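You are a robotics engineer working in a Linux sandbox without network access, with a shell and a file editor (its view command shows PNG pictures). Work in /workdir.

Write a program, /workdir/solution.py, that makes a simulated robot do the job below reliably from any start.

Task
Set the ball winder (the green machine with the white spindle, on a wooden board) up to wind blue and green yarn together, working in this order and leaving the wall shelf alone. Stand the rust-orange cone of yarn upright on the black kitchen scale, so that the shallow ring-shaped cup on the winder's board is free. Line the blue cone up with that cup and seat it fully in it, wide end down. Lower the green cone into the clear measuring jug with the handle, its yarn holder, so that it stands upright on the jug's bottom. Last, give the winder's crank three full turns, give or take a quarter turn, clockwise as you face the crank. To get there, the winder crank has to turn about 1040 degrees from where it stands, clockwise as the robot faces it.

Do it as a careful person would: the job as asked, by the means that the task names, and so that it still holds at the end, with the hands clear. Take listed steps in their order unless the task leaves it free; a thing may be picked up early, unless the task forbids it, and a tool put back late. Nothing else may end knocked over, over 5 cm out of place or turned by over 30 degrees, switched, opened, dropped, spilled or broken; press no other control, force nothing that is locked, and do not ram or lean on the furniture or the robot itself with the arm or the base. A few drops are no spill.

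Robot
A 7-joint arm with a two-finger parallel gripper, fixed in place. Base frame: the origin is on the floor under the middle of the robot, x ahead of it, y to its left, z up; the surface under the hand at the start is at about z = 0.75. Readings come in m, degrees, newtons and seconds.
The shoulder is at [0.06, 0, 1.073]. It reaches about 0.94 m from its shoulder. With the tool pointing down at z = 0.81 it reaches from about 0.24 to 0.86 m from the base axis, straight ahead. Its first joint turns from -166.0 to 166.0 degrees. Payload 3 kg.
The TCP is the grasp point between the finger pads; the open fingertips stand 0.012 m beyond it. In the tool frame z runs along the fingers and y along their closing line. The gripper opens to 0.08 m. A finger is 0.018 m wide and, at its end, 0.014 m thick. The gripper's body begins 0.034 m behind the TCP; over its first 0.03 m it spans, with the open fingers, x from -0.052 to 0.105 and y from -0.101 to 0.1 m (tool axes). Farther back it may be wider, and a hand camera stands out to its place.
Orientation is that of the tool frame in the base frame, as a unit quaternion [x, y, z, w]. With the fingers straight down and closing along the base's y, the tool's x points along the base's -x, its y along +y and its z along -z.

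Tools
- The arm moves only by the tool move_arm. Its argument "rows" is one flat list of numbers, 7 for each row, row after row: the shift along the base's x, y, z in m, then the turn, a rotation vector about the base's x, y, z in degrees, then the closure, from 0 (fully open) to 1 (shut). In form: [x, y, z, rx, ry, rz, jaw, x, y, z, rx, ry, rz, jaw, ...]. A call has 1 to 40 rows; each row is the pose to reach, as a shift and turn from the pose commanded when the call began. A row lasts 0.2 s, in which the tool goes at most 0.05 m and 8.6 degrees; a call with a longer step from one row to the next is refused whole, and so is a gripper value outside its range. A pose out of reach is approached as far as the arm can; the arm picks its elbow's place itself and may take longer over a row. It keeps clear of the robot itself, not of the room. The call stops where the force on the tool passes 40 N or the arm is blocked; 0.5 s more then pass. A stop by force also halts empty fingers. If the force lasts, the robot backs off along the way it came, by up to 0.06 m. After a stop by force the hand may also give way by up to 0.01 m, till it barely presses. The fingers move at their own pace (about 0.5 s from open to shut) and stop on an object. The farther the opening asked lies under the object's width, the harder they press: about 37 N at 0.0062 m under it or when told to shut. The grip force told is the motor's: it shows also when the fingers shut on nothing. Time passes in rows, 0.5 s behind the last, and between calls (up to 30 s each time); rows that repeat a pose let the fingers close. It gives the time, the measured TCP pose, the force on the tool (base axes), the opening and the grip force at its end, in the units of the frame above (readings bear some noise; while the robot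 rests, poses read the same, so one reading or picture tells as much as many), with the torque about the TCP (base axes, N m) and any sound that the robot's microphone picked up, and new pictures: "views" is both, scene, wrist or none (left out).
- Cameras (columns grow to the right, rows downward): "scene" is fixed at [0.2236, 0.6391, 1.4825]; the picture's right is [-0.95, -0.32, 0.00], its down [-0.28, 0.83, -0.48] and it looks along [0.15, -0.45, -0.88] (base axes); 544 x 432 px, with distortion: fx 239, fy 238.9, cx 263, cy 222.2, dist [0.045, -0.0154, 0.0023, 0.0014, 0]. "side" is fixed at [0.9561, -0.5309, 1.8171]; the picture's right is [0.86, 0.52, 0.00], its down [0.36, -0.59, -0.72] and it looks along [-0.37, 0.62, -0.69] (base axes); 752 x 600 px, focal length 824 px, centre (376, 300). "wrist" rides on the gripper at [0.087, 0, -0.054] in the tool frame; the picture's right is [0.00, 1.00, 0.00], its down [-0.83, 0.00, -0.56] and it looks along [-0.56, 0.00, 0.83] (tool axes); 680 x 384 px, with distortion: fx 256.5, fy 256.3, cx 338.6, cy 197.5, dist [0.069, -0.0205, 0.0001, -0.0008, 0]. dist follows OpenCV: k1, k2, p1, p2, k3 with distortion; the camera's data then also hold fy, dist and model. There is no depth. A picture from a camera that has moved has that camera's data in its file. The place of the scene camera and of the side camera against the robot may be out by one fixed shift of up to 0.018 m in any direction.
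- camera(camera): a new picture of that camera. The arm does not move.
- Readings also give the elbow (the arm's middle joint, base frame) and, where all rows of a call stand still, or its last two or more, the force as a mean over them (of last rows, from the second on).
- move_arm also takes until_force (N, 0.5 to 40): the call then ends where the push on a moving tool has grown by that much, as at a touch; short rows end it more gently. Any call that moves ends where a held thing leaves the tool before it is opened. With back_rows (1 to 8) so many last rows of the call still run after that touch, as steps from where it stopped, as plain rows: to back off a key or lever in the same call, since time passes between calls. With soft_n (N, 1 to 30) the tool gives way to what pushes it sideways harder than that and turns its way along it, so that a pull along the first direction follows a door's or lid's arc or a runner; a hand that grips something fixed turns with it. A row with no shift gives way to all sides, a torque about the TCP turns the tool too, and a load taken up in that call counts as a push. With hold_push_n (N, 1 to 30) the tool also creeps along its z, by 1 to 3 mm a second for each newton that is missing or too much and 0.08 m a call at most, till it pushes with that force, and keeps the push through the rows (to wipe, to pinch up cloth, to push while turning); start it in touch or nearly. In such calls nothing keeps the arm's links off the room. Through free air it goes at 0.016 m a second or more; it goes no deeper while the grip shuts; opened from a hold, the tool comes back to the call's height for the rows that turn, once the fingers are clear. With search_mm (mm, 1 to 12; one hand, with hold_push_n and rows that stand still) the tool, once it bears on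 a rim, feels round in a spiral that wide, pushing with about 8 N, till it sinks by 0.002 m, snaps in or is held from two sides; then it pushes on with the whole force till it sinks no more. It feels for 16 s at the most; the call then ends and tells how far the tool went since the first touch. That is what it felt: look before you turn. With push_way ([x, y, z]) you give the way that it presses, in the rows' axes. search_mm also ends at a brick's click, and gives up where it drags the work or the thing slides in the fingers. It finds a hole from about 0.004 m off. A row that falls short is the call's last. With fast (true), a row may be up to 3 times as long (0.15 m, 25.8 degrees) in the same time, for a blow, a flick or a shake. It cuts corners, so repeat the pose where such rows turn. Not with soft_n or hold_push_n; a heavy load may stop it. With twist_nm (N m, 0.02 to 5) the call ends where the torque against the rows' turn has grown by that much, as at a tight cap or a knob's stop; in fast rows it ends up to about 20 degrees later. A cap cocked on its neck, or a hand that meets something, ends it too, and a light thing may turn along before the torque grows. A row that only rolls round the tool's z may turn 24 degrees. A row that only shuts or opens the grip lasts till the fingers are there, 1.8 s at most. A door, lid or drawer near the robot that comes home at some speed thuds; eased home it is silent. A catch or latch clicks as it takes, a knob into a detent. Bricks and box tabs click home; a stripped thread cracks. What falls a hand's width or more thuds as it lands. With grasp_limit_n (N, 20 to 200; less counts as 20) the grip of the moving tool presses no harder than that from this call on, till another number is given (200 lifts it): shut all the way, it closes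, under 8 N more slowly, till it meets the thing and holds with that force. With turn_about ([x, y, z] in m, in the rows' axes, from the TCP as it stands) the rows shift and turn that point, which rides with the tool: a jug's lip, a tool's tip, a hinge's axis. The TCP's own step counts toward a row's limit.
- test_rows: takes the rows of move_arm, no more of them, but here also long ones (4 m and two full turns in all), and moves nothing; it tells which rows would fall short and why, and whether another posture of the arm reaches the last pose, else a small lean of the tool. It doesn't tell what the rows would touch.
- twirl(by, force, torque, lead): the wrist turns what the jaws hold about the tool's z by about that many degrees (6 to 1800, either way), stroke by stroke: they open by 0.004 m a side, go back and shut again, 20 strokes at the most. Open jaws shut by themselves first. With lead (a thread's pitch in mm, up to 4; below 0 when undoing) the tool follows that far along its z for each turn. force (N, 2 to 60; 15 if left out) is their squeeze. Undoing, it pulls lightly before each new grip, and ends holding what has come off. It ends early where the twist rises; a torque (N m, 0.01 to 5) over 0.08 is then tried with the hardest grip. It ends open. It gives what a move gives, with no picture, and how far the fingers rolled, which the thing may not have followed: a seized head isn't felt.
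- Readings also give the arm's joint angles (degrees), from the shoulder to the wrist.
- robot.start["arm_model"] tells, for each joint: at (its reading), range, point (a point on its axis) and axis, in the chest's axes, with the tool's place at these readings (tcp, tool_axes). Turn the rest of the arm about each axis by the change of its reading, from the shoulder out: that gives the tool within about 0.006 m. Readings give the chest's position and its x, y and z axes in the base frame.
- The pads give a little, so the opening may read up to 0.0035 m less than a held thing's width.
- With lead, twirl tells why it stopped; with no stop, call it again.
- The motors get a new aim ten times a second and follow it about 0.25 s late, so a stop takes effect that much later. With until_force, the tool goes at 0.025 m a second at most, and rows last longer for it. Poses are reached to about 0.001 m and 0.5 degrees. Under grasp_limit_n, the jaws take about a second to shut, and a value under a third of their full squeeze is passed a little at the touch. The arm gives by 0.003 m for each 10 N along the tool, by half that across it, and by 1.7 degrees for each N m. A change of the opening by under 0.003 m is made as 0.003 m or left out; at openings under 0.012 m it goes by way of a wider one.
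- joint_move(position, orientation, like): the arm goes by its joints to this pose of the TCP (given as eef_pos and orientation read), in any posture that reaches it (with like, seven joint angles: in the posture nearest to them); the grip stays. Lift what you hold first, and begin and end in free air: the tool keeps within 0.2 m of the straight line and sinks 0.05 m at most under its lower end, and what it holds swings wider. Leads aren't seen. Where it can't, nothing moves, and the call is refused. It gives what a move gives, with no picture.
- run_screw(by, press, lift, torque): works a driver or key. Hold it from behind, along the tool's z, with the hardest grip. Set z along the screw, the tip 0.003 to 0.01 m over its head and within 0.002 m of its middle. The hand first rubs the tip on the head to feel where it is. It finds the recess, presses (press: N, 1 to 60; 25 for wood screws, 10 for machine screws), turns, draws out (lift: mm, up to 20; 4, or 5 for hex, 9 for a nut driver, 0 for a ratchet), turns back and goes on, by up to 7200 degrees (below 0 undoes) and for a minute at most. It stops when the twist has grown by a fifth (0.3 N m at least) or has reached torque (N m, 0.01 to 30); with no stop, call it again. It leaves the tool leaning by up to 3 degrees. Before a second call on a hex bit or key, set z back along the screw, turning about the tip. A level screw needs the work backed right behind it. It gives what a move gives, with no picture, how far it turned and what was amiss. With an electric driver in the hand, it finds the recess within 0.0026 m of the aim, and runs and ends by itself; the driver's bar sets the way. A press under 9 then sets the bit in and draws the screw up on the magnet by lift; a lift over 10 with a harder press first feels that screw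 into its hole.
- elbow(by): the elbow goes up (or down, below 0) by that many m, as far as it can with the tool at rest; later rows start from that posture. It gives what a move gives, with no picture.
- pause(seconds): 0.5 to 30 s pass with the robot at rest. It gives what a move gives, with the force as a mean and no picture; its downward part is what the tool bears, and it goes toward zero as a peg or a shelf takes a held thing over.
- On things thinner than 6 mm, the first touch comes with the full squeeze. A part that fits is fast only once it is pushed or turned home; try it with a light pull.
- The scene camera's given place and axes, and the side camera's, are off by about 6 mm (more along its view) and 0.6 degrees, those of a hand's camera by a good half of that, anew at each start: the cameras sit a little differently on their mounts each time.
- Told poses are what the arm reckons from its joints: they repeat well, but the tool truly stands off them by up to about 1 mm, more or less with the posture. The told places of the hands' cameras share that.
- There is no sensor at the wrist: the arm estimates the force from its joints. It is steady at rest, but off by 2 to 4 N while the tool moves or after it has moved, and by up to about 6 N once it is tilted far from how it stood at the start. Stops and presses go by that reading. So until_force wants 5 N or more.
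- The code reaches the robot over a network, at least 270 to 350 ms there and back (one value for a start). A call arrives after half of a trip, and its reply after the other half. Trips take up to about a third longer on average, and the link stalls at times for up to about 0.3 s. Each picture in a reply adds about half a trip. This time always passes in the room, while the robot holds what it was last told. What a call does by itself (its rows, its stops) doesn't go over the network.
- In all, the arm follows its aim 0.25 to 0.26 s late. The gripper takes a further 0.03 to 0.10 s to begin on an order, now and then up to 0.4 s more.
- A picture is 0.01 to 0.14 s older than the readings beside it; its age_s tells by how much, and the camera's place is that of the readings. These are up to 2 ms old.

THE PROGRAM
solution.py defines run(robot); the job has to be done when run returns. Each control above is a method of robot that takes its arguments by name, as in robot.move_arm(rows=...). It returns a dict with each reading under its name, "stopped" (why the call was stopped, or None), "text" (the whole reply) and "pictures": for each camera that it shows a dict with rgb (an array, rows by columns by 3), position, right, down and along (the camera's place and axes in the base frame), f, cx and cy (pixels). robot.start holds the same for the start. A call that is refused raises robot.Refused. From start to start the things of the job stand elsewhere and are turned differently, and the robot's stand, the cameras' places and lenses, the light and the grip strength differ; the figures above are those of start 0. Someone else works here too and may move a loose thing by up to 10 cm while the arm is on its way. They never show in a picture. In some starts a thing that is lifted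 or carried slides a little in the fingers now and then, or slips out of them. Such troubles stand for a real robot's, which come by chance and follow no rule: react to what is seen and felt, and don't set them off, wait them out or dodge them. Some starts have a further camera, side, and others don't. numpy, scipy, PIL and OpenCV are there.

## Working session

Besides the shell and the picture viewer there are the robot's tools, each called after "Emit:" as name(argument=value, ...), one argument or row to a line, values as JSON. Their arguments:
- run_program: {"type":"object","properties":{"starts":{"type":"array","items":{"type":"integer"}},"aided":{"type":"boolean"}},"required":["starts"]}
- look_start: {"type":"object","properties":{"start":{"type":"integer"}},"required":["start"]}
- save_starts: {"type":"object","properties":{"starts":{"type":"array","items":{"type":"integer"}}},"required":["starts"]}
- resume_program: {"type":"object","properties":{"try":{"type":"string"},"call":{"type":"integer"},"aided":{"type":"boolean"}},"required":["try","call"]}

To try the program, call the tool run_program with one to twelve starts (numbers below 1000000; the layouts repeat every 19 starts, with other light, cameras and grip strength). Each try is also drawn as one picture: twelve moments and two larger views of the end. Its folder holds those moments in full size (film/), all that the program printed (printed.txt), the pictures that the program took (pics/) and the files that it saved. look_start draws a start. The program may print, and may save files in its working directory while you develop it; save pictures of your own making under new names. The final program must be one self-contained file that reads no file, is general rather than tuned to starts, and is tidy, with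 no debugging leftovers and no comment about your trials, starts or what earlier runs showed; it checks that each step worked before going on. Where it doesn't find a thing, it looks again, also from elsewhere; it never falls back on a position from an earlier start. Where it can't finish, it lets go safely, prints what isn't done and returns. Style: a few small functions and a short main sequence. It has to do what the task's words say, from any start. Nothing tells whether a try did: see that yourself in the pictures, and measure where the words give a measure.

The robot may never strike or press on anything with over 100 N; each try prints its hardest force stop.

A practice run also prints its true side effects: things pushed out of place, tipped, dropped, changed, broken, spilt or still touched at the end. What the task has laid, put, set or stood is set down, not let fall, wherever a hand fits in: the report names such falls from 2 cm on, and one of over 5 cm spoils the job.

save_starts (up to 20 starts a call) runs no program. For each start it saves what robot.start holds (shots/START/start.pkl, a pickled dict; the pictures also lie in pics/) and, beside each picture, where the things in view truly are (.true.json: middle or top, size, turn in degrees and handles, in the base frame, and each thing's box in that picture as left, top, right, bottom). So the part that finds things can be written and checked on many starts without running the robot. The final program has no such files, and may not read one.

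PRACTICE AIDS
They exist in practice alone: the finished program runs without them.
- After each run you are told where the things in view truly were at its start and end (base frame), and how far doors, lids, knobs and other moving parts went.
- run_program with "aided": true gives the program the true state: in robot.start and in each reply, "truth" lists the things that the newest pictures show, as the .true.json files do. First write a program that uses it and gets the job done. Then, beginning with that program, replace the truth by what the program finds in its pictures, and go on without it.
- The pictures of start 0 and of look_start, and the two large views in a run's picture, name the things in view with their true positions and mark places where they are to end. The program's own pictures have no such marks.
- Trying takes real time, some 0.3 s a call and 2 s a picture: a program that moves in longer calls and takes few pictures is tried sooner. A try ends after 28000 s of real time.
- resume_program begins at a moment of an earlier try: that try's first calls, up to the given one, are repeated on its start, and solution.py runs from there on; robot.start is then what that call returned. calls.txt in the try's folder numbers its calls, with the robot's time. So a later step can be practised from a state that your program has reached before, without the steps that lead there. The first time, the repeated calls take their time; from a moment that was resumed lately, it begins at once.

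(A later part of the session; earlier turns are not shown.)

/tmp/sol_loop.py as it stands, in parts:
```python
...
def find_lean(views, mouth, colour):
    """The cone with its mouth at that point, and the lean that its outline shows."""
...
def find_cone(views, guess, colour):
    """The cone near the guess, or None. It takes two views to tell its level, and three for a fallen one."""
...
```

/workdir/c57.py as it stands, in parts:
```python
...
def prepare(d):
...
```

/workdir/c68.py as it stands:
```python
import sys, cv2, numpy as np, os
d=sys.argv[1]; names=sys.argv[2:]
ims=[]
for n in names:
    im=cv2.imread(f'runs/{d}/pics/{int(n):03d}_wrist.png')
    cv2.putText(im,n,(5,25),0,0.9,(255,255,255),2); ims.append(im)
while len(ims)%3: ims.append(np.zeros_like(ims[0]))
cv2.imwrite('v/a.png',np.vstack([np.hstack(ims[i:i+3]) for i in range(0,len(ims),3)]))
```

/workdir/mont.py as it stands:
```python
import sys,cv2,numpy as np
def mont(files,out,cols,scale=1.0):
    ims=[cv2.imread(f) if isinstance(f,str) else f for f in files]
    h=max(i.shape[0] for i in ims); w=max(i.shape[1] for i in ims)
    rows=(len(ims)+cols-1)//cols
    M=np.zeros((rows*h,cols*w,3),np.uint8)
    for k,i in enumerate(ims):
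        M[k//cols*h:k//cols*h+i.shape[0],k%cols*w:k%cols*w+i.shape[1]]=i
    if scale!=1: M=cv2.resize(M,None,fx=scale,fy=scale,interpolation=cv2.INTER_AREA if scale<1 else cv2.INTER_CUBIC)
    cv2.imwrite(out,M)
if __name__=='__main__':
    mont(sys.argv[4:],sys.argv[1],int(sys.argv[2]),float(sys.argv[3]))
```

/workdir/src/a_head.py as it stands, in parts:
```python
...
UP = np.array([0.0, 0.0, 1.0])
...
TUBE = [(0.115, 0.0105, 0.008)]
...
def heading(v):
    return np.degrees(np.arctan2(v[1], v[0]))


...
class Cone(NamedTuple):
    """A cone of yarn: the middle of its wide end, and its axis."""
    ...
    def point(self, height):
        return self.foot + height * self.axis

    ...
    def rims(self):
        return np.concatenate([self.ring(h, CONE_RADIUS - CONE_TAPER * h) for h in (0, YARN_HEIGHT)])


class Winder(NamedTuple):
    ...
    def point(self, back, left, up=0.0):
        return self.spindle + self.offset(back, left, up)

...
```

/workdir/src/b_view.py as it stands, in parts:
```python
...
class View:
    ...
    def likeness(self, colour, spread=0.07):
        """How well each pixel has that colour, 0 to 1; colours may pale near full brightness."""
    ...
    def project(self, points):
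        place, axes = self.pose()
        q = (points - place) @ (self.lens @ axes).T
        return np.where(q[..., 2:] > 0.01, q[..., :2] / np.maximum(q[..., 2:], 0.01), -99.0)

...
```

View /workdir/v/a.png

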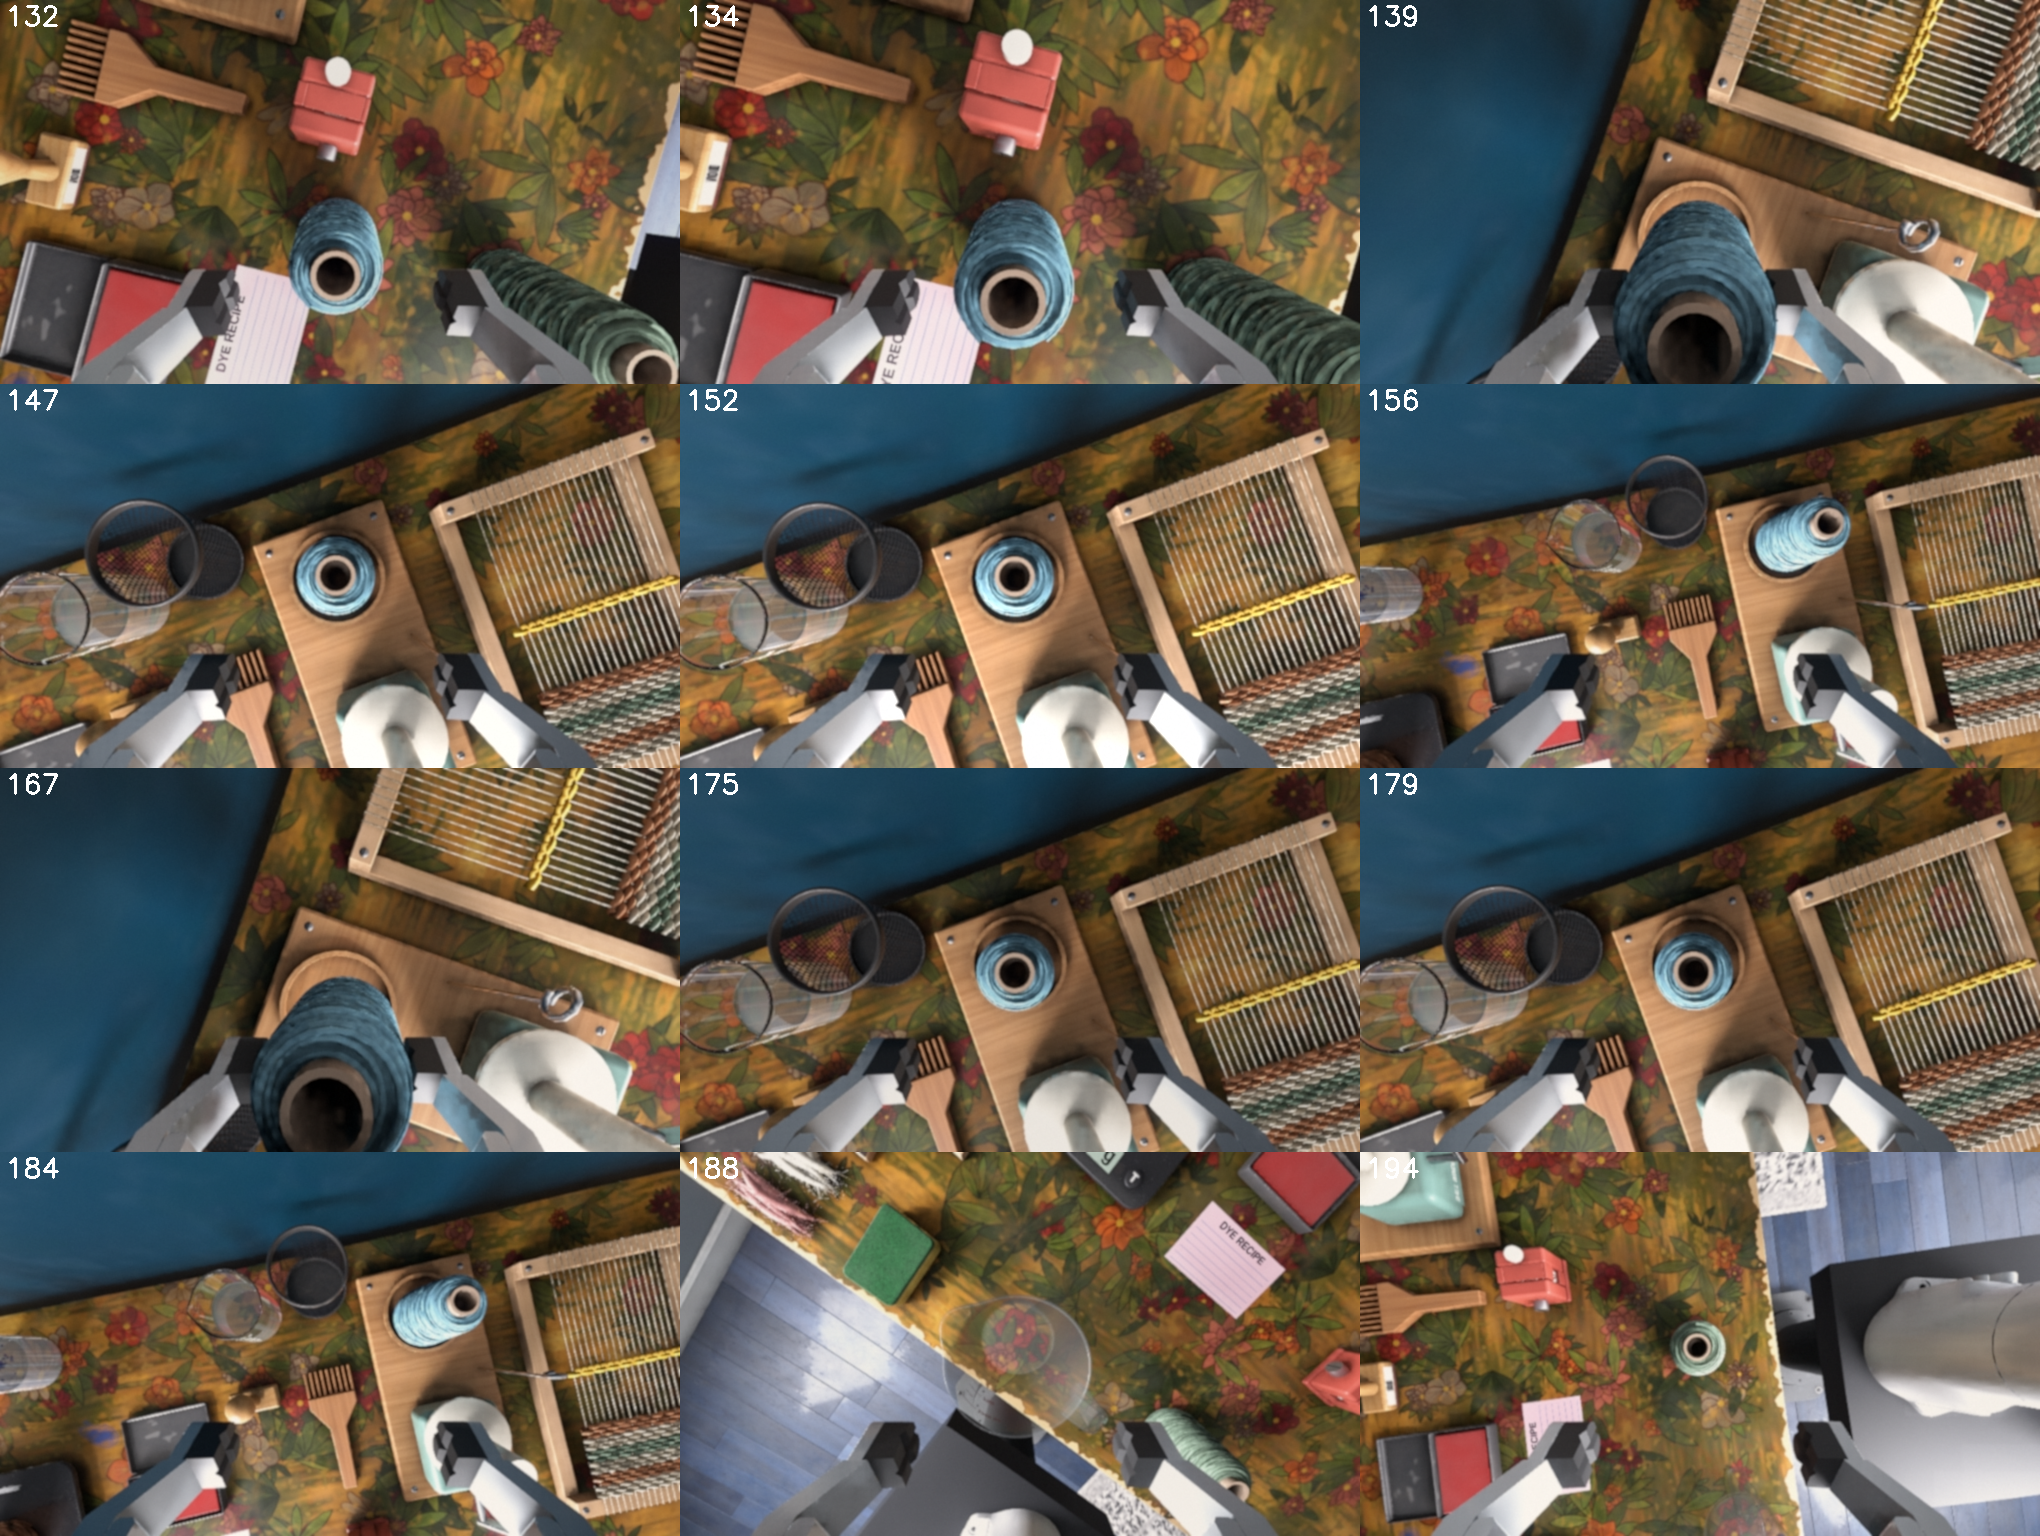

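```bash
cd /workdir && cat c57.py; cat build.sh; cat src/z_log.py; cat rs.py
```

```text
from c45 import *
import c45,cv2
def prepare(d):
    cams=[]
    class Cam(Camera):
        def __init__(s): super().__init__(); cams.append(s)
    c45.Camera=Cam
    room=load(d); cam=cams[0]
    def view(n):
        p=json.load(open(f'{d}/pics/{n:03d}_wrist.json')); p['rgb']=np.array(Image.open(f'{d}/pics/{n:03d}_wrist.png').convert('RGB'))
        v=View(p,cam); R=np.array([p['right'],p['down'],p['along']]).T@np.linalg.inv(np.array([[0,1,0],[-0.83,0,-0.56],[-0.56,0,0.83]]).T)
        turn=Rot.from_matrix(R); pos=np.array(p['position'])-turn.apply(CAMERA)
        for side in(-1,1): v.hide(pos+turn.apply((FINGER+(0,0.04,0))*(1,side,1)))
        return v
    return room,view
if __name__=='__main__':
    room,view=prepare('runs/054_start30018'); S.DEBUG=lambda *a:print('  ',a)
    V=[view(28),view(30)]; c=find_cone(V,room.places['cup'],'rust'); print(c,c.tilt,room.places['cup'],V[0].camera.cast)
    S.DEBUG=lambda *a:None
    move=Move('rust',SCALE,0.04,slanted_grip(room)); print(move.grip,choose_grasp(room,move,c)[0])
    out=[]
    for v in V:
        im=np.uint8(v.rgb[...,::-1]).copy(); lk=cv2.cvtColor(np.uint8(255*np.clip(3*v.likeness('rust'),0,1)),cv2.COLOR_GRAY2BGR)
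        for I in(im,lk):
            for cc,col in((c,(0,0,255)),(Cone(room.places['cup']),(0,255,0))): cv2.polylines(I,[cv2.convexHull(np.int32(v.project(cc.rims())))],True,col,1)
        u=np.int32(v.project(c.point(0.06))); out+=[I[max(u[1]-100,0):u[1]+100,u[0]-100:u[0]+100] for I in(im,lk)]
    from mont import mont; mont(out,'pics/m.png',4,2)
#!/bin/bash
# build.sh [main file]: solution.py with practice logging
cd /workdir; cat src/[a-y]_*.py $1 src/z_log.py > solution.py; python3 -c "import solution"

# ---- practice logging
import pickle, time
class Spy:
    def __init__(s, robot):
        s.r=robot; s.start=robot.start; s.Refused=robot.Refused; s.pics=[]; s.last=robot.start; s.f=open('log.txt','w'); s.n=0; s.tag=''; s.S={}; s.truth(robot.start)
    def say(s,*a): print(*a,file=s.f,flush=True)
    def truth(s,r):
        for o in r.get('truth') or []:
            k=o['name']; p=np.array(o.get('centre',o.get('top',[0,0,0])))
            if k in('lock of wool','dye jug','winder spindle') or p[2]>1.2: continue
            if k=='cone of yarn':
                s.say('      cone',p,'tilt',o['tilt'],'yaw',o['yaw'],'rel',((p-np.array(s.last['eef_pos']))*1000).round()); continue
            if k=='winder crank': s.say('      crank',o['now']); continue
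            if k in s.S and np.linalg.norm(s.S[k]-p)>0.002: s.say('      MOVED',k,s.S[k],'->',p)
            s.S[k]=p
    def __getattr__(s,name):
        def call(**kw):
            s.n+=1
            try: r=getattr(s.r,name)(**kw)
            except s.Refused as e:
                s.say(s.n,name,'REFUSED',e); raise
            who=[f.function for f in inspect.stack()[1:8] if f.function not in('follow','go','call','run','real_run','look') and f.function[0] not in '_<'][:3]
            if name=='camera':
                s.pics.append(dict(n=s.n,who=who,pic=r['pictures'][kw['camera']],p=s.last['eef_pos'],q=s.last['orientation'],w=s.last['gripper_width'],truth=r.get('truth'),tag=s.tag))
                s.say(s.n,'PIC',len(s.pics)-1,*who); s.truth(r)
            else:
                s.last=r; p=np.array(r['eef_pos']); R=Rot.from_quat(r['orientation']); e=R.as_euler('ZXY',degrees=True)
                s.say(s.n,f"t{r['clock']:.0f}",name[:5],len(kw.get('rows',[]))//7,'/'.join(who),p.round(3).tolist(),f"r{apart(p,SHOULDER):.2f} tw{twist(p,R):.0f} ti{(360-e[2])%360-180:.0f}",'w',r['gripper_width'],'F',r['wrist_force'],'q',np.round(r['joint angles']).astype(int).tolist(),(r['stopped'] or '')[:80], ' '.join(l for l in r['text'].split('\n') if 'sound' in l or 'short' in l)[:150])
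            return r
        return call
    def save(s): pickle.dump(s.pics,open('log.pkl','wb'))
import inspect
real_run=run
def run(robot):
    global SPY
    SPY=Spy(robot); t=time.process_time()
    try: real_run(SPY)
    finally:
        SPY.save(); print('calls',SPY.n,'pics',len(SPY.pics),'clock',SPY.last['clock'],'cpu',round(time.process_time()-t))
def DEBUG(*a):
    SPY.say('        .',a[0],*[round(float(x),2) for x in a[1:]]) if a[0]!='margin' or a[1]<9.99 or inspect.stack()[2].function not in('<listcomp>','carry') else None
# summary of a run folder: trouble lines only
import sys,re,glob
for d in sorted(glob.glob(f'/workdir/runs/{sys.argv[1]}_*')):
    L=open(d+'/log.txt').read().split('\n'); out=[]; sc={}
    for l in L:
        m=re.match(r'\s+\. (\w+) (.*)',l)
        if m: sc.setdefault(m[1],[]).append(m[2].split()[0] if m[1] not in('jug','knob') else str(max(map(float,m[2].split()))) if m[1]=='jug' else m[2].split()[1])
        elif 'MOVED' in l or 'REFUSED' in l or re.search(r'tilt ([3-9]|\d\d)',l): out.append(re.sub(' +',' ',l).split('rel')[0][:110])
        elif ('stopped' in l and 'set_down' not in l and 'let_go' not in l) or 'short' in l or 'out of reach' in l: out.append(re.sub(r' q \[.*?\]','',l).replace('stopped in row','STOP').replace('/move_cone','').replace('move_ ','').replace(', ',',').replace('the held thing left the tool; the commanded pose','LOST')[:135])
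        elif 'set_down' in l and 'stopped' in l: m=re.search(r', ([.\d]+)\] r.* w ([.\d]+)',l); sc.setdefault('down',[]).append(m[1]+'/'+m[2])
    print('==',d.split('/')[-1],open(d+'/printed.txt').read().strip().split('\n')[-1],'| winds',sum('pick/wind' in l for l in L),'picks',sum('grip/pick' in l and 'w 0.05' in l for l in L))
    print('  ',' | '.join(k+' '+' '.join(v if k=='down' else sorted(v,key=float)[:2]) for k,v in sc.items() if k not in('stand','winder')))
    last=None
    for o in out:
        if o[:40]!=last: print('  ',o)
        last=o[:40]
```

```bash
cd /workdir && cat c45.py | head -40; cat > c69.py <<'E'
from c57 import *
room,view=prepare('runs/061_start30032'); S.DEBUG=lambda *a:print('  ',a)
out=[]
for ns in ((152,156),(179,184)):
    V=[view(n) for n in ns]; c=find_cone(V,room.places['cup'],'blue'); print(c,c.tilt,room.places['cup'],V[0].camera.cast)
    l=find_lean(V,c.point(TUBE[0][0]),'blue'); print('lean',l.tilt,heading(l.axis))
    for v in V:
        im=np.uint8(v.rgb[...,::-1]).copy(); lk=cv2.cvtColor(np.uint8(255*np.clip(3*v.likeness('blue'),0,1)),cv2.COLOR_GRAY2BGR)
        for I in(im,lk):
            for cc,col in((l,(0,0,255)),(Cone(c.point(TUBE[0][0])-TUBE[0][0]*UP),(0,255,0))): cv2.polylines(I,[cv2.convexHull(np.int32(v.project(cc.rims())))],True,col,1)
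        u=np.int32(v.project(c.point(0.06))); out+=[I[max(u[1]-100,0):u[1]+100,u[0]-100:u[0]+100] for I in(im,lk)]
from mont import mont; mont(out,'pics/m.png',4,2)
E
python3 c69.py
```

```text
# rebuilds the room of a finished try from its pictures
import json,glob,pickle,sys,numpy as np
from PIL import Image
import solution as S
from solution import *
S.DEBUG=lambda *a:None
def load(d,n=8):
    cam=Camera(); views=[]
    for f in sorted(glob.glob(d+'/pics/*_wrist.json'))[1:n+1]:
        p=json.load(open(f)); p['rgb']=np.array(Image.open(f[:-5]+'.png').convert('RGB'))
        v=View(p,cam); R=np.array([p['right'],p['down'],p['along']]).T@np.linalg.inv(np.array([[0,1,0],[-0.83,0,-0.56],[-0.56,0,0.83]]).T)
        turn=Rot.from_matrix(R); pos=np.array(p['position'])-turn.apply(CAMERA)
        for side in(-1,1): v.hide(pos+turn.apply((FINGER+(0,0.04,0))*(1,side,1)))
        views.append(v)
    cam.balance(views[:5]); cam.calibrate(views); winder=find_winder(views)
    places={t.name:spotted(t,views) for t in(SCALE,MEASURING_JUG)}
    for c in('blue','green'): places[f'{c} cone']=spotted(CONES[c],views,partial(find_standing,colour=c,reach=0.03))
    st=pickle.load(open('shots/1/start.pkl','rb'))
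    room=Room(Chain(st),views,winder,{**places,'cup':winder.cup,'rust cone':places['scale']})
    return room
if __name__=='__main__':
    room=load('runs/034_start2015'); pickle.dump(room,open('room2015.pkl','wb'))
    H=room.heights('blue cone')
    for y in(-0.4923,-0.4924,-0.4925,-0.4926):
        w=room.route(H,np.array([0.0897,y,0.75]),room.places['cup'],0.045)
        print(y,len(w),w[-3:].round(3).tolist())
Cone(foot=array([ 0.84173406, -0.28506635,  0.76633812]), axis=array([-0.06726508,  0.03670298,  0.99705983])) 4.394712870339945 [ 0.83349857 -0.2793455   0.766     ] [0.01187862 0.00463406]
lean 4.394712870339945 151.3810469789586
Cone(foot=array([ 0.82874857, -0.2770955 ,  0.766     ]), axis=array([0., 0., 1.])) 0.0 [ 0.83349857 -0.2793455   0.766     ] [0.01187862 0.00463406]
lean 1.5517495322338828 157.92483847433314
```

View /workdir/pics/m.png

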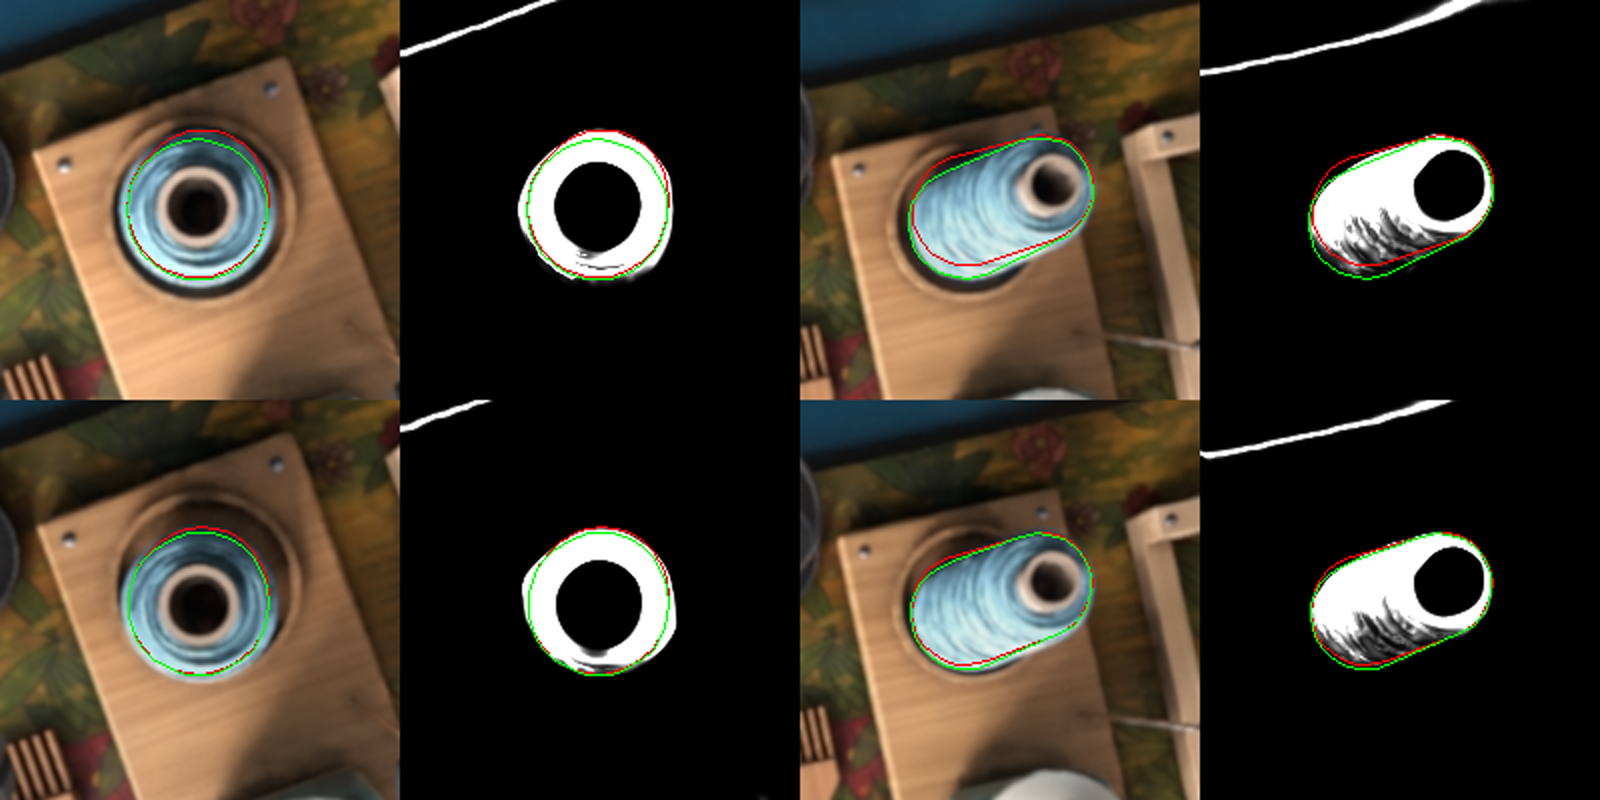

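```bash
cd /workdir && ./build.sh && wc -l solution.py && sed -n 240,310p runs/061_start30032/calls.txt | tr '\n' ';'
```

```text
1130 solution.py
240 477.8 s move_arm;241 478.1 s camera;242 480.3 s move_arm;243 482.5 s move_arm;244 484.7 s joint_move;245 486.7 s move_arm;246 491.6 s move_arm;247 494.3 s move_arm;248 496.5 s move_arm;249 499.3 s move_arm;250 500.9 s move_arm;251 503.6 s move_arm;252 505.8 s move_arm;253 508.3 s move_arm;254 510.1 s move_arm;255 512.8 s move_arm;256 515.0 s move_arm;257 517.8 s move_arm;258 520.4 s move_arm;259 523.1 s move_arm;260 525.4 s move_arm;261 528.0 s move_arm;262 530.2 s move_arm;263 532.9 s move_arm;264 534.9 s move_arm;265 537.7 s move_arm;266 539.9 s move_arm;267 542.5 s move_arm;268 544.8 s move_arm;269 547.3 s move_arm;270 549.5 s move_arm;271 552.1 s move_arm;272 554.4 s move_arm;273 557.1 s move_arm;274 559.8 s move_arm;275 562.5 s move_arm;276 564.7 s move_arm;277 567.3 s move_arm;278 569.3 s move_arm;279 572.0 s move_arm;280 573.8 s move_arm;281 576.6 s move_arm;282 578.4 s move_arm;283 581.1 s move_arm;284 583.1 s move_arm;285 585.6 s move_arm;286 587.2 s move_arm;287 589.8 s move_arm;288 592.0 s move_arm;289 594.8 s move_arm;290 597.0 s move_arm;291 599.7 s move_arm;292 601.9 s move_arm;293 604.5 s move_arm;294 606.7 s move_arm;295 608.5 s move_arm;296 610.7 s move_arm;297 613.0 s move_arm;298 615.0 s joint_move;299 616.8 s move_arm;300 618.5 s move_arm;301 618.8 s camera;302 621.5 s move_arm;303 621.8 s camera;
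```

Emit:
run_program(
  starts=[30032],
  aided=true,
)

```text
start 30032: the program ran to its end; ended at 475 s after 226 calls; force stops 0; side effects: none; picture: runs/062_start30032/film.png
truly, at the start (base frame, m): cone of yarn middle [0.835, -0.28, 0.825], turned -90.0 degrees; kitchen scale pan top [0.658, 0.28, 0.768], turned -90.0 degrees; cone of yarn middle [0.449, -0.189, 0.809], turned 25.0 degrees; cone cup of the ball winder top [0.835, -0.28, 0.766], turned -90.0 degrees; cone of yarn middle [0.359, -0.037, 0.809], turned -95.0 degrees; dye jug top [0.332, 0.213, 0.754], turned -90.0 degrees; winder crank middle [0.576, -0.299, 0.83], turned to 40.0 degrees (shut 0.0, open 360.0); index card middle [0.565, 0.07, 0.75], turned -90.0 degrees; counter key middle [0.55, -0.168, 0.807], slid to -0.0 (shut 0.0, open 0.005); ink pad middle [0.71, 0.08, 0.758], turned -90.0 degrees; number wheel middle [0.546, -0.146, 0.777], turned to -0.0 degrees (shut 0.0, open 360.0); kitchen scale tare button middle [0.554, 0.225, 0.769], slid to -0.0 (shut 0.0, open 0.002); row counter middle [0.55, -0.15, 0.775], turned -90.0 degrees; stirring stick middle [0.765, -0.153, 1.235], turned -90.0 degrees; measuring jug middle [0.332, 0.198, 0.822], turned -90.0 degrees; rubber stamp middle [0.77, -0.04, 0.789], turned -90.0 degrees
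truly, at the end (base frame, m): cone of yarn middle [0.664, 0.276, 0.827], turned -48.0 degrees; kitchen scale pan top [0.658, 0.28, 0.768], turned -90.0 degrees; cone of yarn middle [0.832, -0.276, 0.825], turned 66.0 degrees; cone cup of the ball winder top [0.835, -0.28, 0.766], turned -90.0 degrees; cone of yarn middle [0.334, 0.215, 0.813], turned -49.0 degrees; winder crank middle [0.576, -0.289, 0.836], turned to 1096.6 degrees (shut 0.0, open 360.0); winder spindle middle [0.685, -0.28, 0.838], turned to 5483.2 degrees (shut 0.0, open 360.0); counter key middle [0.55, -0.168, 0.807], slid to -0.0 (shut 0.0, open 0.005); lap loom middle [0.71, -0.51, 0.767], turned -90.0 degrees; row counter middle [0.55, -0.15, 0.775], turned -90.0 degrees; number wheel middle [0.546, -0.146, 0.777], turned to -0.0 degrees (shut 0.0, open 360.0); yellow weft row middle [0.722, -0.51, 0.781], slid to 0.06 (shut 0.0, open 0.09); weaving comb middle [0.71, -0.14, 0.755], turned -90.0 degrees; stirring stick middle [0.765, -0.153, 1.235], turned -90.0 degrees; folded calico middle [0.574, -0.73, 0.755], its own corners [[0.51, -0.638, 0.753], [0.509, -0.818, 0.754], [0.515, -0.82, 0.759], [0.514, -0.64, 0.759]], 54% lying open; rubber stamp middle [0.77, -0.04, 0.789], turned -90.0 degrees
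truly, parts that move: winder crank turns from 0 (shut) to 360 (open) degrees: 40 at the start, 40 to 1096.6 on the way, 1096.6 at the end; counter key slides from 0 (shut) to 5 (open) mm: -0 at the start, -0 to -0 on the way, -0 at the end; number wheel turns from 0 (shut) to 360 (open) degrees: -0 at the start, -0 to -0 on the way, -0 at the end; kitchen scale tare button slides from 0 (shut) to 2 (open) mm: -0 at the start, -0 to -0 on the way, -0 at the end; mister trigger turns from 0 (shut) to 20 (open) degrees: -0 at the start, -0 to -0 on the way, -0 at the end; winder spindle turns from 0 (shut) to 360 (open) degrees: 200 at the start, 200 to 5483.2 on the way, 5483.2 at the end; button box lid turns from 0 (shut) to 100 (open) degrees: -0 at the start, -0 to -0 on the way, -0 at the end; carder feed roller turns from 0 (shut) to 360 (open) degrees: 0 at the start, 0 to 0 on the way, 0 at the end
done: rust cone onto the scale
done: blue cone into the cup
the green cone slipped out of the fingers
done: green cone into the jug
done: three turns of the crank
calls 226 pics 50 clock 474.7 cpu 33
```

```bash
cd /workdir && cp v/cand_061.py solution.py && python3 c68.py 061_start30032 79 81 92 98 100 102 105 109 112 123 127 130 && cp v/a.png v/b.png && python3 c68.py 061_start30032 200 202 211 214 218 222 224 231 233 237 244 246 253 257 261 266 272 274 && python3 -c "
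import cv2
for f in('v/a.png','v/b.png'):
    im=cv2.imread(f); cv2.imwrite(f,cv2.resize(im,None,fx=0.7,fy=0.7,interpolation=cv2.INTER_AREA))"; python3 rs.py 062
```

```text
== 062_start30032 calls 226 pics 50 clock 474.7 cpu 33 | winds 0 picks 5
   pan 0.42 0.77 | jug 0.2 0.27 | margin -46.67 -46.67 | lean 0.18 0.27 | down 0.869/0.0508 0.858/0.0536 0.891/0.0238 | cup 0.44 0.59 | knob 0.57 0.8
    cone [0.66 0.277 0.865] tilt 3 yaw -47.0 
    cone [ 0.833 -0.278 0.869] tilt 5 yaw 62.0 
   127 t261 15 carry/deliver [0.452,0.074,0.9] r0.40 tw-0 ti-0 w 0.0 F [-1.0,-0.7,0.1] STOP 6: LOST is now the me 
```

View /workdir/v/b.png

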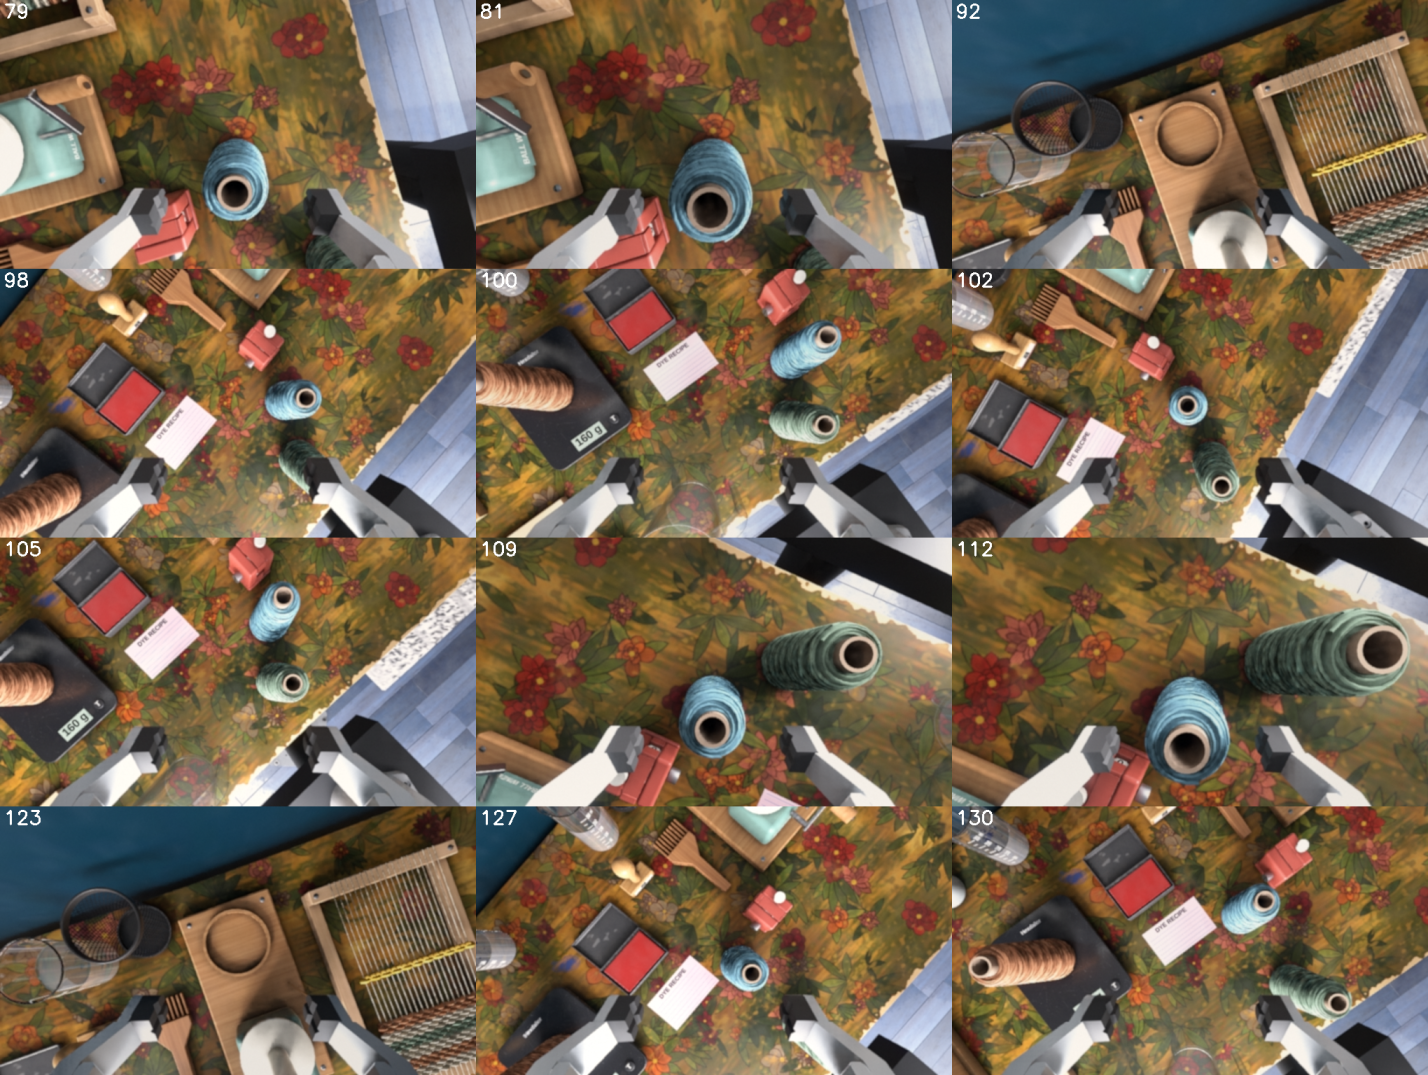

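View /workdir/v/a.png

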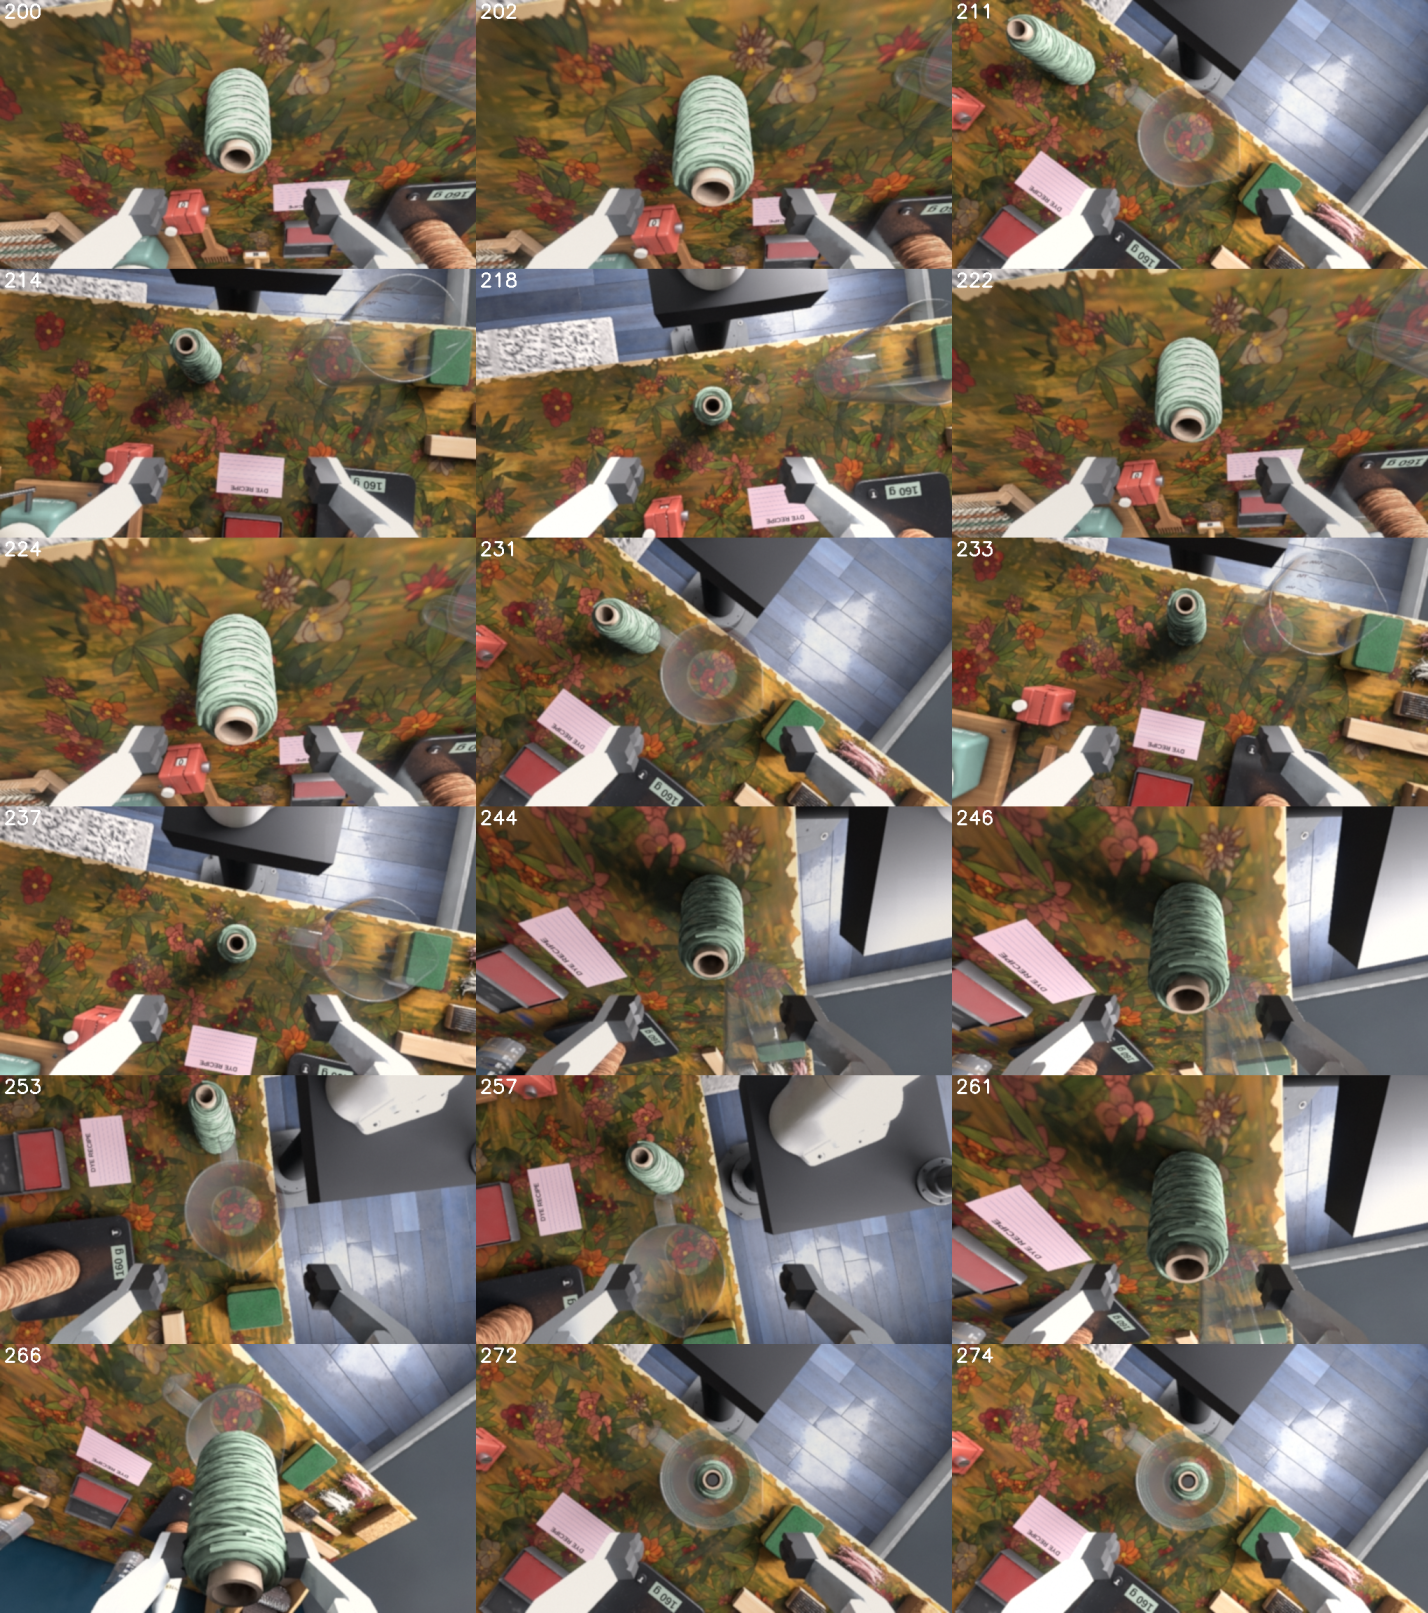

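```bash
cd /workdir && cat > solution.py <<'E'
def run(robot):
    print(robot.start['text'][:700])
E
```

```text
(no output)
```

Emit:
resume_program(
  try="061_start30032",
  call=210,
)

```text
start 30032: the program ran to its end; ended at 416 s after 0 calls; force stops 1, the hardest at 40 N; side effects: none; picture: runs/063_start30032/film.png
truly, at the start (base frame, m): cone of yarn middle [0.835, -0.28, 0.825], turned -90.0 degrees; kitchen scale pan top [0.658, 0.28, 0.768], turned -90.0 degrees; cone of yarn middle [0.449, -0.189, 0.809], turned 25.0 degrees; cone cup of the ball winder top [0.835, -0.28, 0.766], turned -90.0 degrees; cone of yarn middle [0.359, -0.037, 0.809], turned -95.0 degrees; dye jug top [0.332, 0.213, 0.754], turned -90.0 degrees; winder crank middle [0.576, -0.299, 0.83], turned to 40.0 degrees (shut 0.0, open 360.0); index card middle [0.565, 0.07, 0.75], turned -90.0 degrees; counter key middle [0.55, -0.168, 0.807], slid to -0.0 (shut 0.0, open 0.005); ink pad middle [0.71, 0.08, 0.758], turned -90.0 degrees; number wheel middle [0.546, -0.146, 0.777], turned to -0.0 degrees (shut 0.0, open 360.0); kitchen scale tare button middle [0.554, 0.225, 0.769], slid to -0.0 (shut 0.0, open 0.002); row counter middle [0.55, -0.15, 0.775], turned -90.0 degrees; stirring stick middle [0.765, -0.153, 1.235], turned -90.0 degrees; measuring jug middle [0.332, 0.198, 0.822], turned -90.0 degrees; rubber stamp middle [0.77, -0.04, 0.789], turned -90.0 degrees
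truly, at the end (base frame, m): cone of yarn middle [0.657, 0.28, 0.827], turned -48.0 degrees; kitchen scale pan top [0.658, 0.28, 0.768], turned -90.0 degrees; cone of yarn middle [0.829, -0.277, 0.825], turned 75.0 degrees; cone cup of the ball winder top [0.835, -0.28, 0.766], turned -90.0 degrees; cone of yarn middle [0.353, 0.062, 0.809], turned -82.0 degrees; dye jug top [0.332, 0.213, 0.754], turned -90.0 degrees; winder crank middle [0.576, -0.299, 0.83], turned to 40.0 degrees (shut 0.0, open 360.0); measuring jug middle [0.332, 0.198, 0.822], turned -90.0 degrees; index card middle [0.565, 0.07, 0.75], turned -90.0 degrees; kitchen scale tare button middle [0.554, 0.225, 0.769], slid to -0.0 (shut 0.0, open 0.002); counter key middle [0.55, -0.168, 0.807], slid to -0.0 (shut 0.0, open 0.005); number wheel middle [0.546, -0.146, 0.777], turned to -0.0 degrees (shut 0.0, open 360.0); row counter middle [0.55, -0.15, 0.775], turned -90.0 degrees; sponge middle [0.32, 0.39, 0.766]; ink pad middle [0.71, 0.08, 0.758], turned -90.0 degrees; kitchen scale middle [0.64, 0.28, 0.759], turned -90.0 degrees
truly, parts that move: winder crank turns from 0 (shut) to 360 (open) degrees: 40 at the start, 40 to 40 on the way, 40 at the end; counter key slides from 0 (shut) to 5 (open) mm: -0 at the start, -0 to -0 on the way, -0 at the end; number wheel turns from 0 (shut) to 360 (open) degrees: -0 at the start, -0 to -0 on the way, -0 at the end; kitchen scale tare button slides from 0 (shut) to 2 (open) mm: -0 at the start, -0 to -0 on the way, -0 at the end; mister trigger turns from 0 (shut) to 20 (open) degrees: -0 at the start, -0 to -0 on the way, -0 at the end; winder spindle turns from 0 (shut) to 360 (open) degrees: 200 at the start, 200 to 200 on the way, 200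 at the end; button box lid turns from 0 (shut) to 100 (open) degrees: -0 at the start, -0 to -0 on the way, -0 at the end; carder feed roller turns from 0 (shut) to 360 (open) degrees: 0 at the start, 0 to 0 on the way, 0 at the end
clock: 416.3
eef_pos: [0.3536, 0.0582, 0.98]
orientation: [-0.583, 0.813, 0.001, 0.001]
wrist_force: [-0.1, -1.2, 1.0]
wrist_torque: [0.03, -0.06, 0.03]
gripper_width: 0.0
grip_force: 22.4
joint angles: [29.6, -41.5, -21.4, 168.8, -17.6, 51.9, -47.0]
elbow: [-0.057, -0.101, 1.361]
joints allow a turn about the tool's z of: [190.0, -200.0]
chest position: [-0.0001, 0.0, 1.073]
chest axes: [[1.0, 0.0, 0.0001], [0.0, 1.0, 0.0], [-0.0001, 0.0, 1.0]]
stops so far: 1, the hardest at 40 N
stopped in row 4: the held thing left the tool; the commanded pose is now the measured one
```

Emit:
resume_program(
  try="061_start30032",
  call=134,
)

```text
start 30032: the program ran to its end; ended at 275 s after 0 calls; force stops 0; side effects: cone blue is still touched; picture: runs/064_start30032/film.png
truly, at the start (base frame, m): cone of yarn middle [0.835, -0.28, 0.825], turned -90.0 degrees; kitchen scale pan top [0.658, 0.28, 0.768], turned -90.0 degrees; cone of yarn middle [0.449, -0.189, 0.809], turned 25.0 degrees; cone cup of the ball winder top [0.835, -0.28, 0.766], turned -90.0 degrees; cone of yarn middle [0.359, -0.037, 0.809], turned -95.0 degrees; dye jug top [0.332, 0.213, 0.754], turned -90.0 degrees; winder crank middle [0.576, -0.299, 0.83], turned to 40.0 degrees (shut 0.0, open 360.0); index card middle [0.565, 0.07, 0.75], turned -90.0 degrees; counter key middle [0.55, -0.168, 0.807], slid to -0.0 (shut 0.0, open 0.005); ink pad middle [0.71, 0.08, 0.758], turned -90.0 degrees; number wheel middle [0.546,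 -0.146, 0.777], turned to -0.0 degrees (shut 0.0, open 360.0); kitchen scale tare button middle [0.554, 0.225, 0.769], slid to -0.0 (shut 0.0, open 0.002); row counter middle [0.55, -0.15, 0.775], turned -90.0 degrees; stirring stick middle [0.765, -0.153, 1.235], turned -90.0 degrees; measuring jug middle [0.332, 0.198, 0.822], turned -90.0 degrees; rubber stamp middle [0.77, -0.04, 0.789], turned -90.0 degrees
truly, at the end (base frame, m): cone of yarn middle [0.657, 0.28, 0.827], turned -48.0 degrees; kitchen scale pan top [0.658, 0.28, 0.768], turned -90.0 degrees; cone of yarn middle [0.834, -0.278, 0.87], turned 75.0 degrees; cone cup of the ball winder top [0.835, -0.28, 0.766], turned -90.0 degrees; cone of yarn middle [0.359, -0.037, 0.809], turned -95.0 degrees; dye jug top [0.332, 0.213, 0.754], turned -90.0 degrees; winder crank middle [0.576, -0.299, 0.83], turned to 40.0 degrees (shut 0.0, open 360.0); winder spindle middle [0.685, -0.28, 0.838], turned to 200.0 degrees (shut 0.0, open 360.0); pen pot middle [0.9, -0.15, 0.799], turned -90.0 degrees; weaving comb middle [0.71, -0.14, 0.755], turned -90.0 degrees; water beaker middle [0.88, -0.06, 0.797], turned -90.0 degrees; rubber stamp middle [0.77, -0.04, 0.789], turned -90.0 degrees; yellow weft row middle [0.722, -0.51, 0.781], slid to 0.06 (shut 0.0, open 0.09); lap loom middle [0.71, -0.51, 0.767], turned -90.0 degrees; counter key middle [0.55, -0.168, 0.807], slid to -0.0 (shut 0.0, open 0.005); row counter middle [0.55, -0.15, 0.775], turned -90.0 degrees
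truly, parts that move: winder crank turns from 0 (shut) to 360 (open) degrees: 40 at the start, 40 to 40 on the way, 40 at the end; counter key slides from 0 (shut) to 5 (open) mm: -0 at the start, -0 to -0 on the way, -0 at the end; number wheel turns from 0 (shut) to 360 (open) degrees: -0 at the start, -0 to -0 on the way, -0 at the end; kitchen scale tare button slides from 0 (shut) to 2 (open) mm: -0 at the start, -0 to -0 on the way, -0 at the end; mister trigger turns from 0 (shut) to 20 (open) degrees: -0 at the start, -0 to -0 on the way, -0 at the end; winder spindle turns from 0 (shut) to 360 (open) degrees: 200 at the start, 200 to 200 on the way, 200 at the end; button box lid turns from 0 (shut) to 100 (open) degrees: -0 at the start, -0 to -0 on the way, -0 at the end; carder feed roller turns from 0 (shut) to 360 (open) degrees: 0 at the start, 0 to 0 on the way, 0 at the end
clock: 275.0
eef_pos: [0.8356, -0.2806, 0.9029]
orientation: [0.785, -0.55, 0.233, 0.165]
wrist_force: [2.1, -0.7, -1.3]
mean force: [2.13, -0.69, -1.23]
wrist_torque: [0.06, 0.17, -0.18]
gripper_width: 0.0539
grip_force: 37.1
joint angles: [-25.7, 55.8, 15.8, 64.8, -53.1, 50.5, -97.3]
elbow: [0.345, -0.1129, 1.185]
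joints allow a turn about the tool's z of: [250.0, -110.0]
chest position: [-0.0, 0.0, 1.073]
chest axes: [[1.0, 0.0, 0.0], [0.0, 1.0, 0.0], [0.0, 0.0, 1.0]]
```

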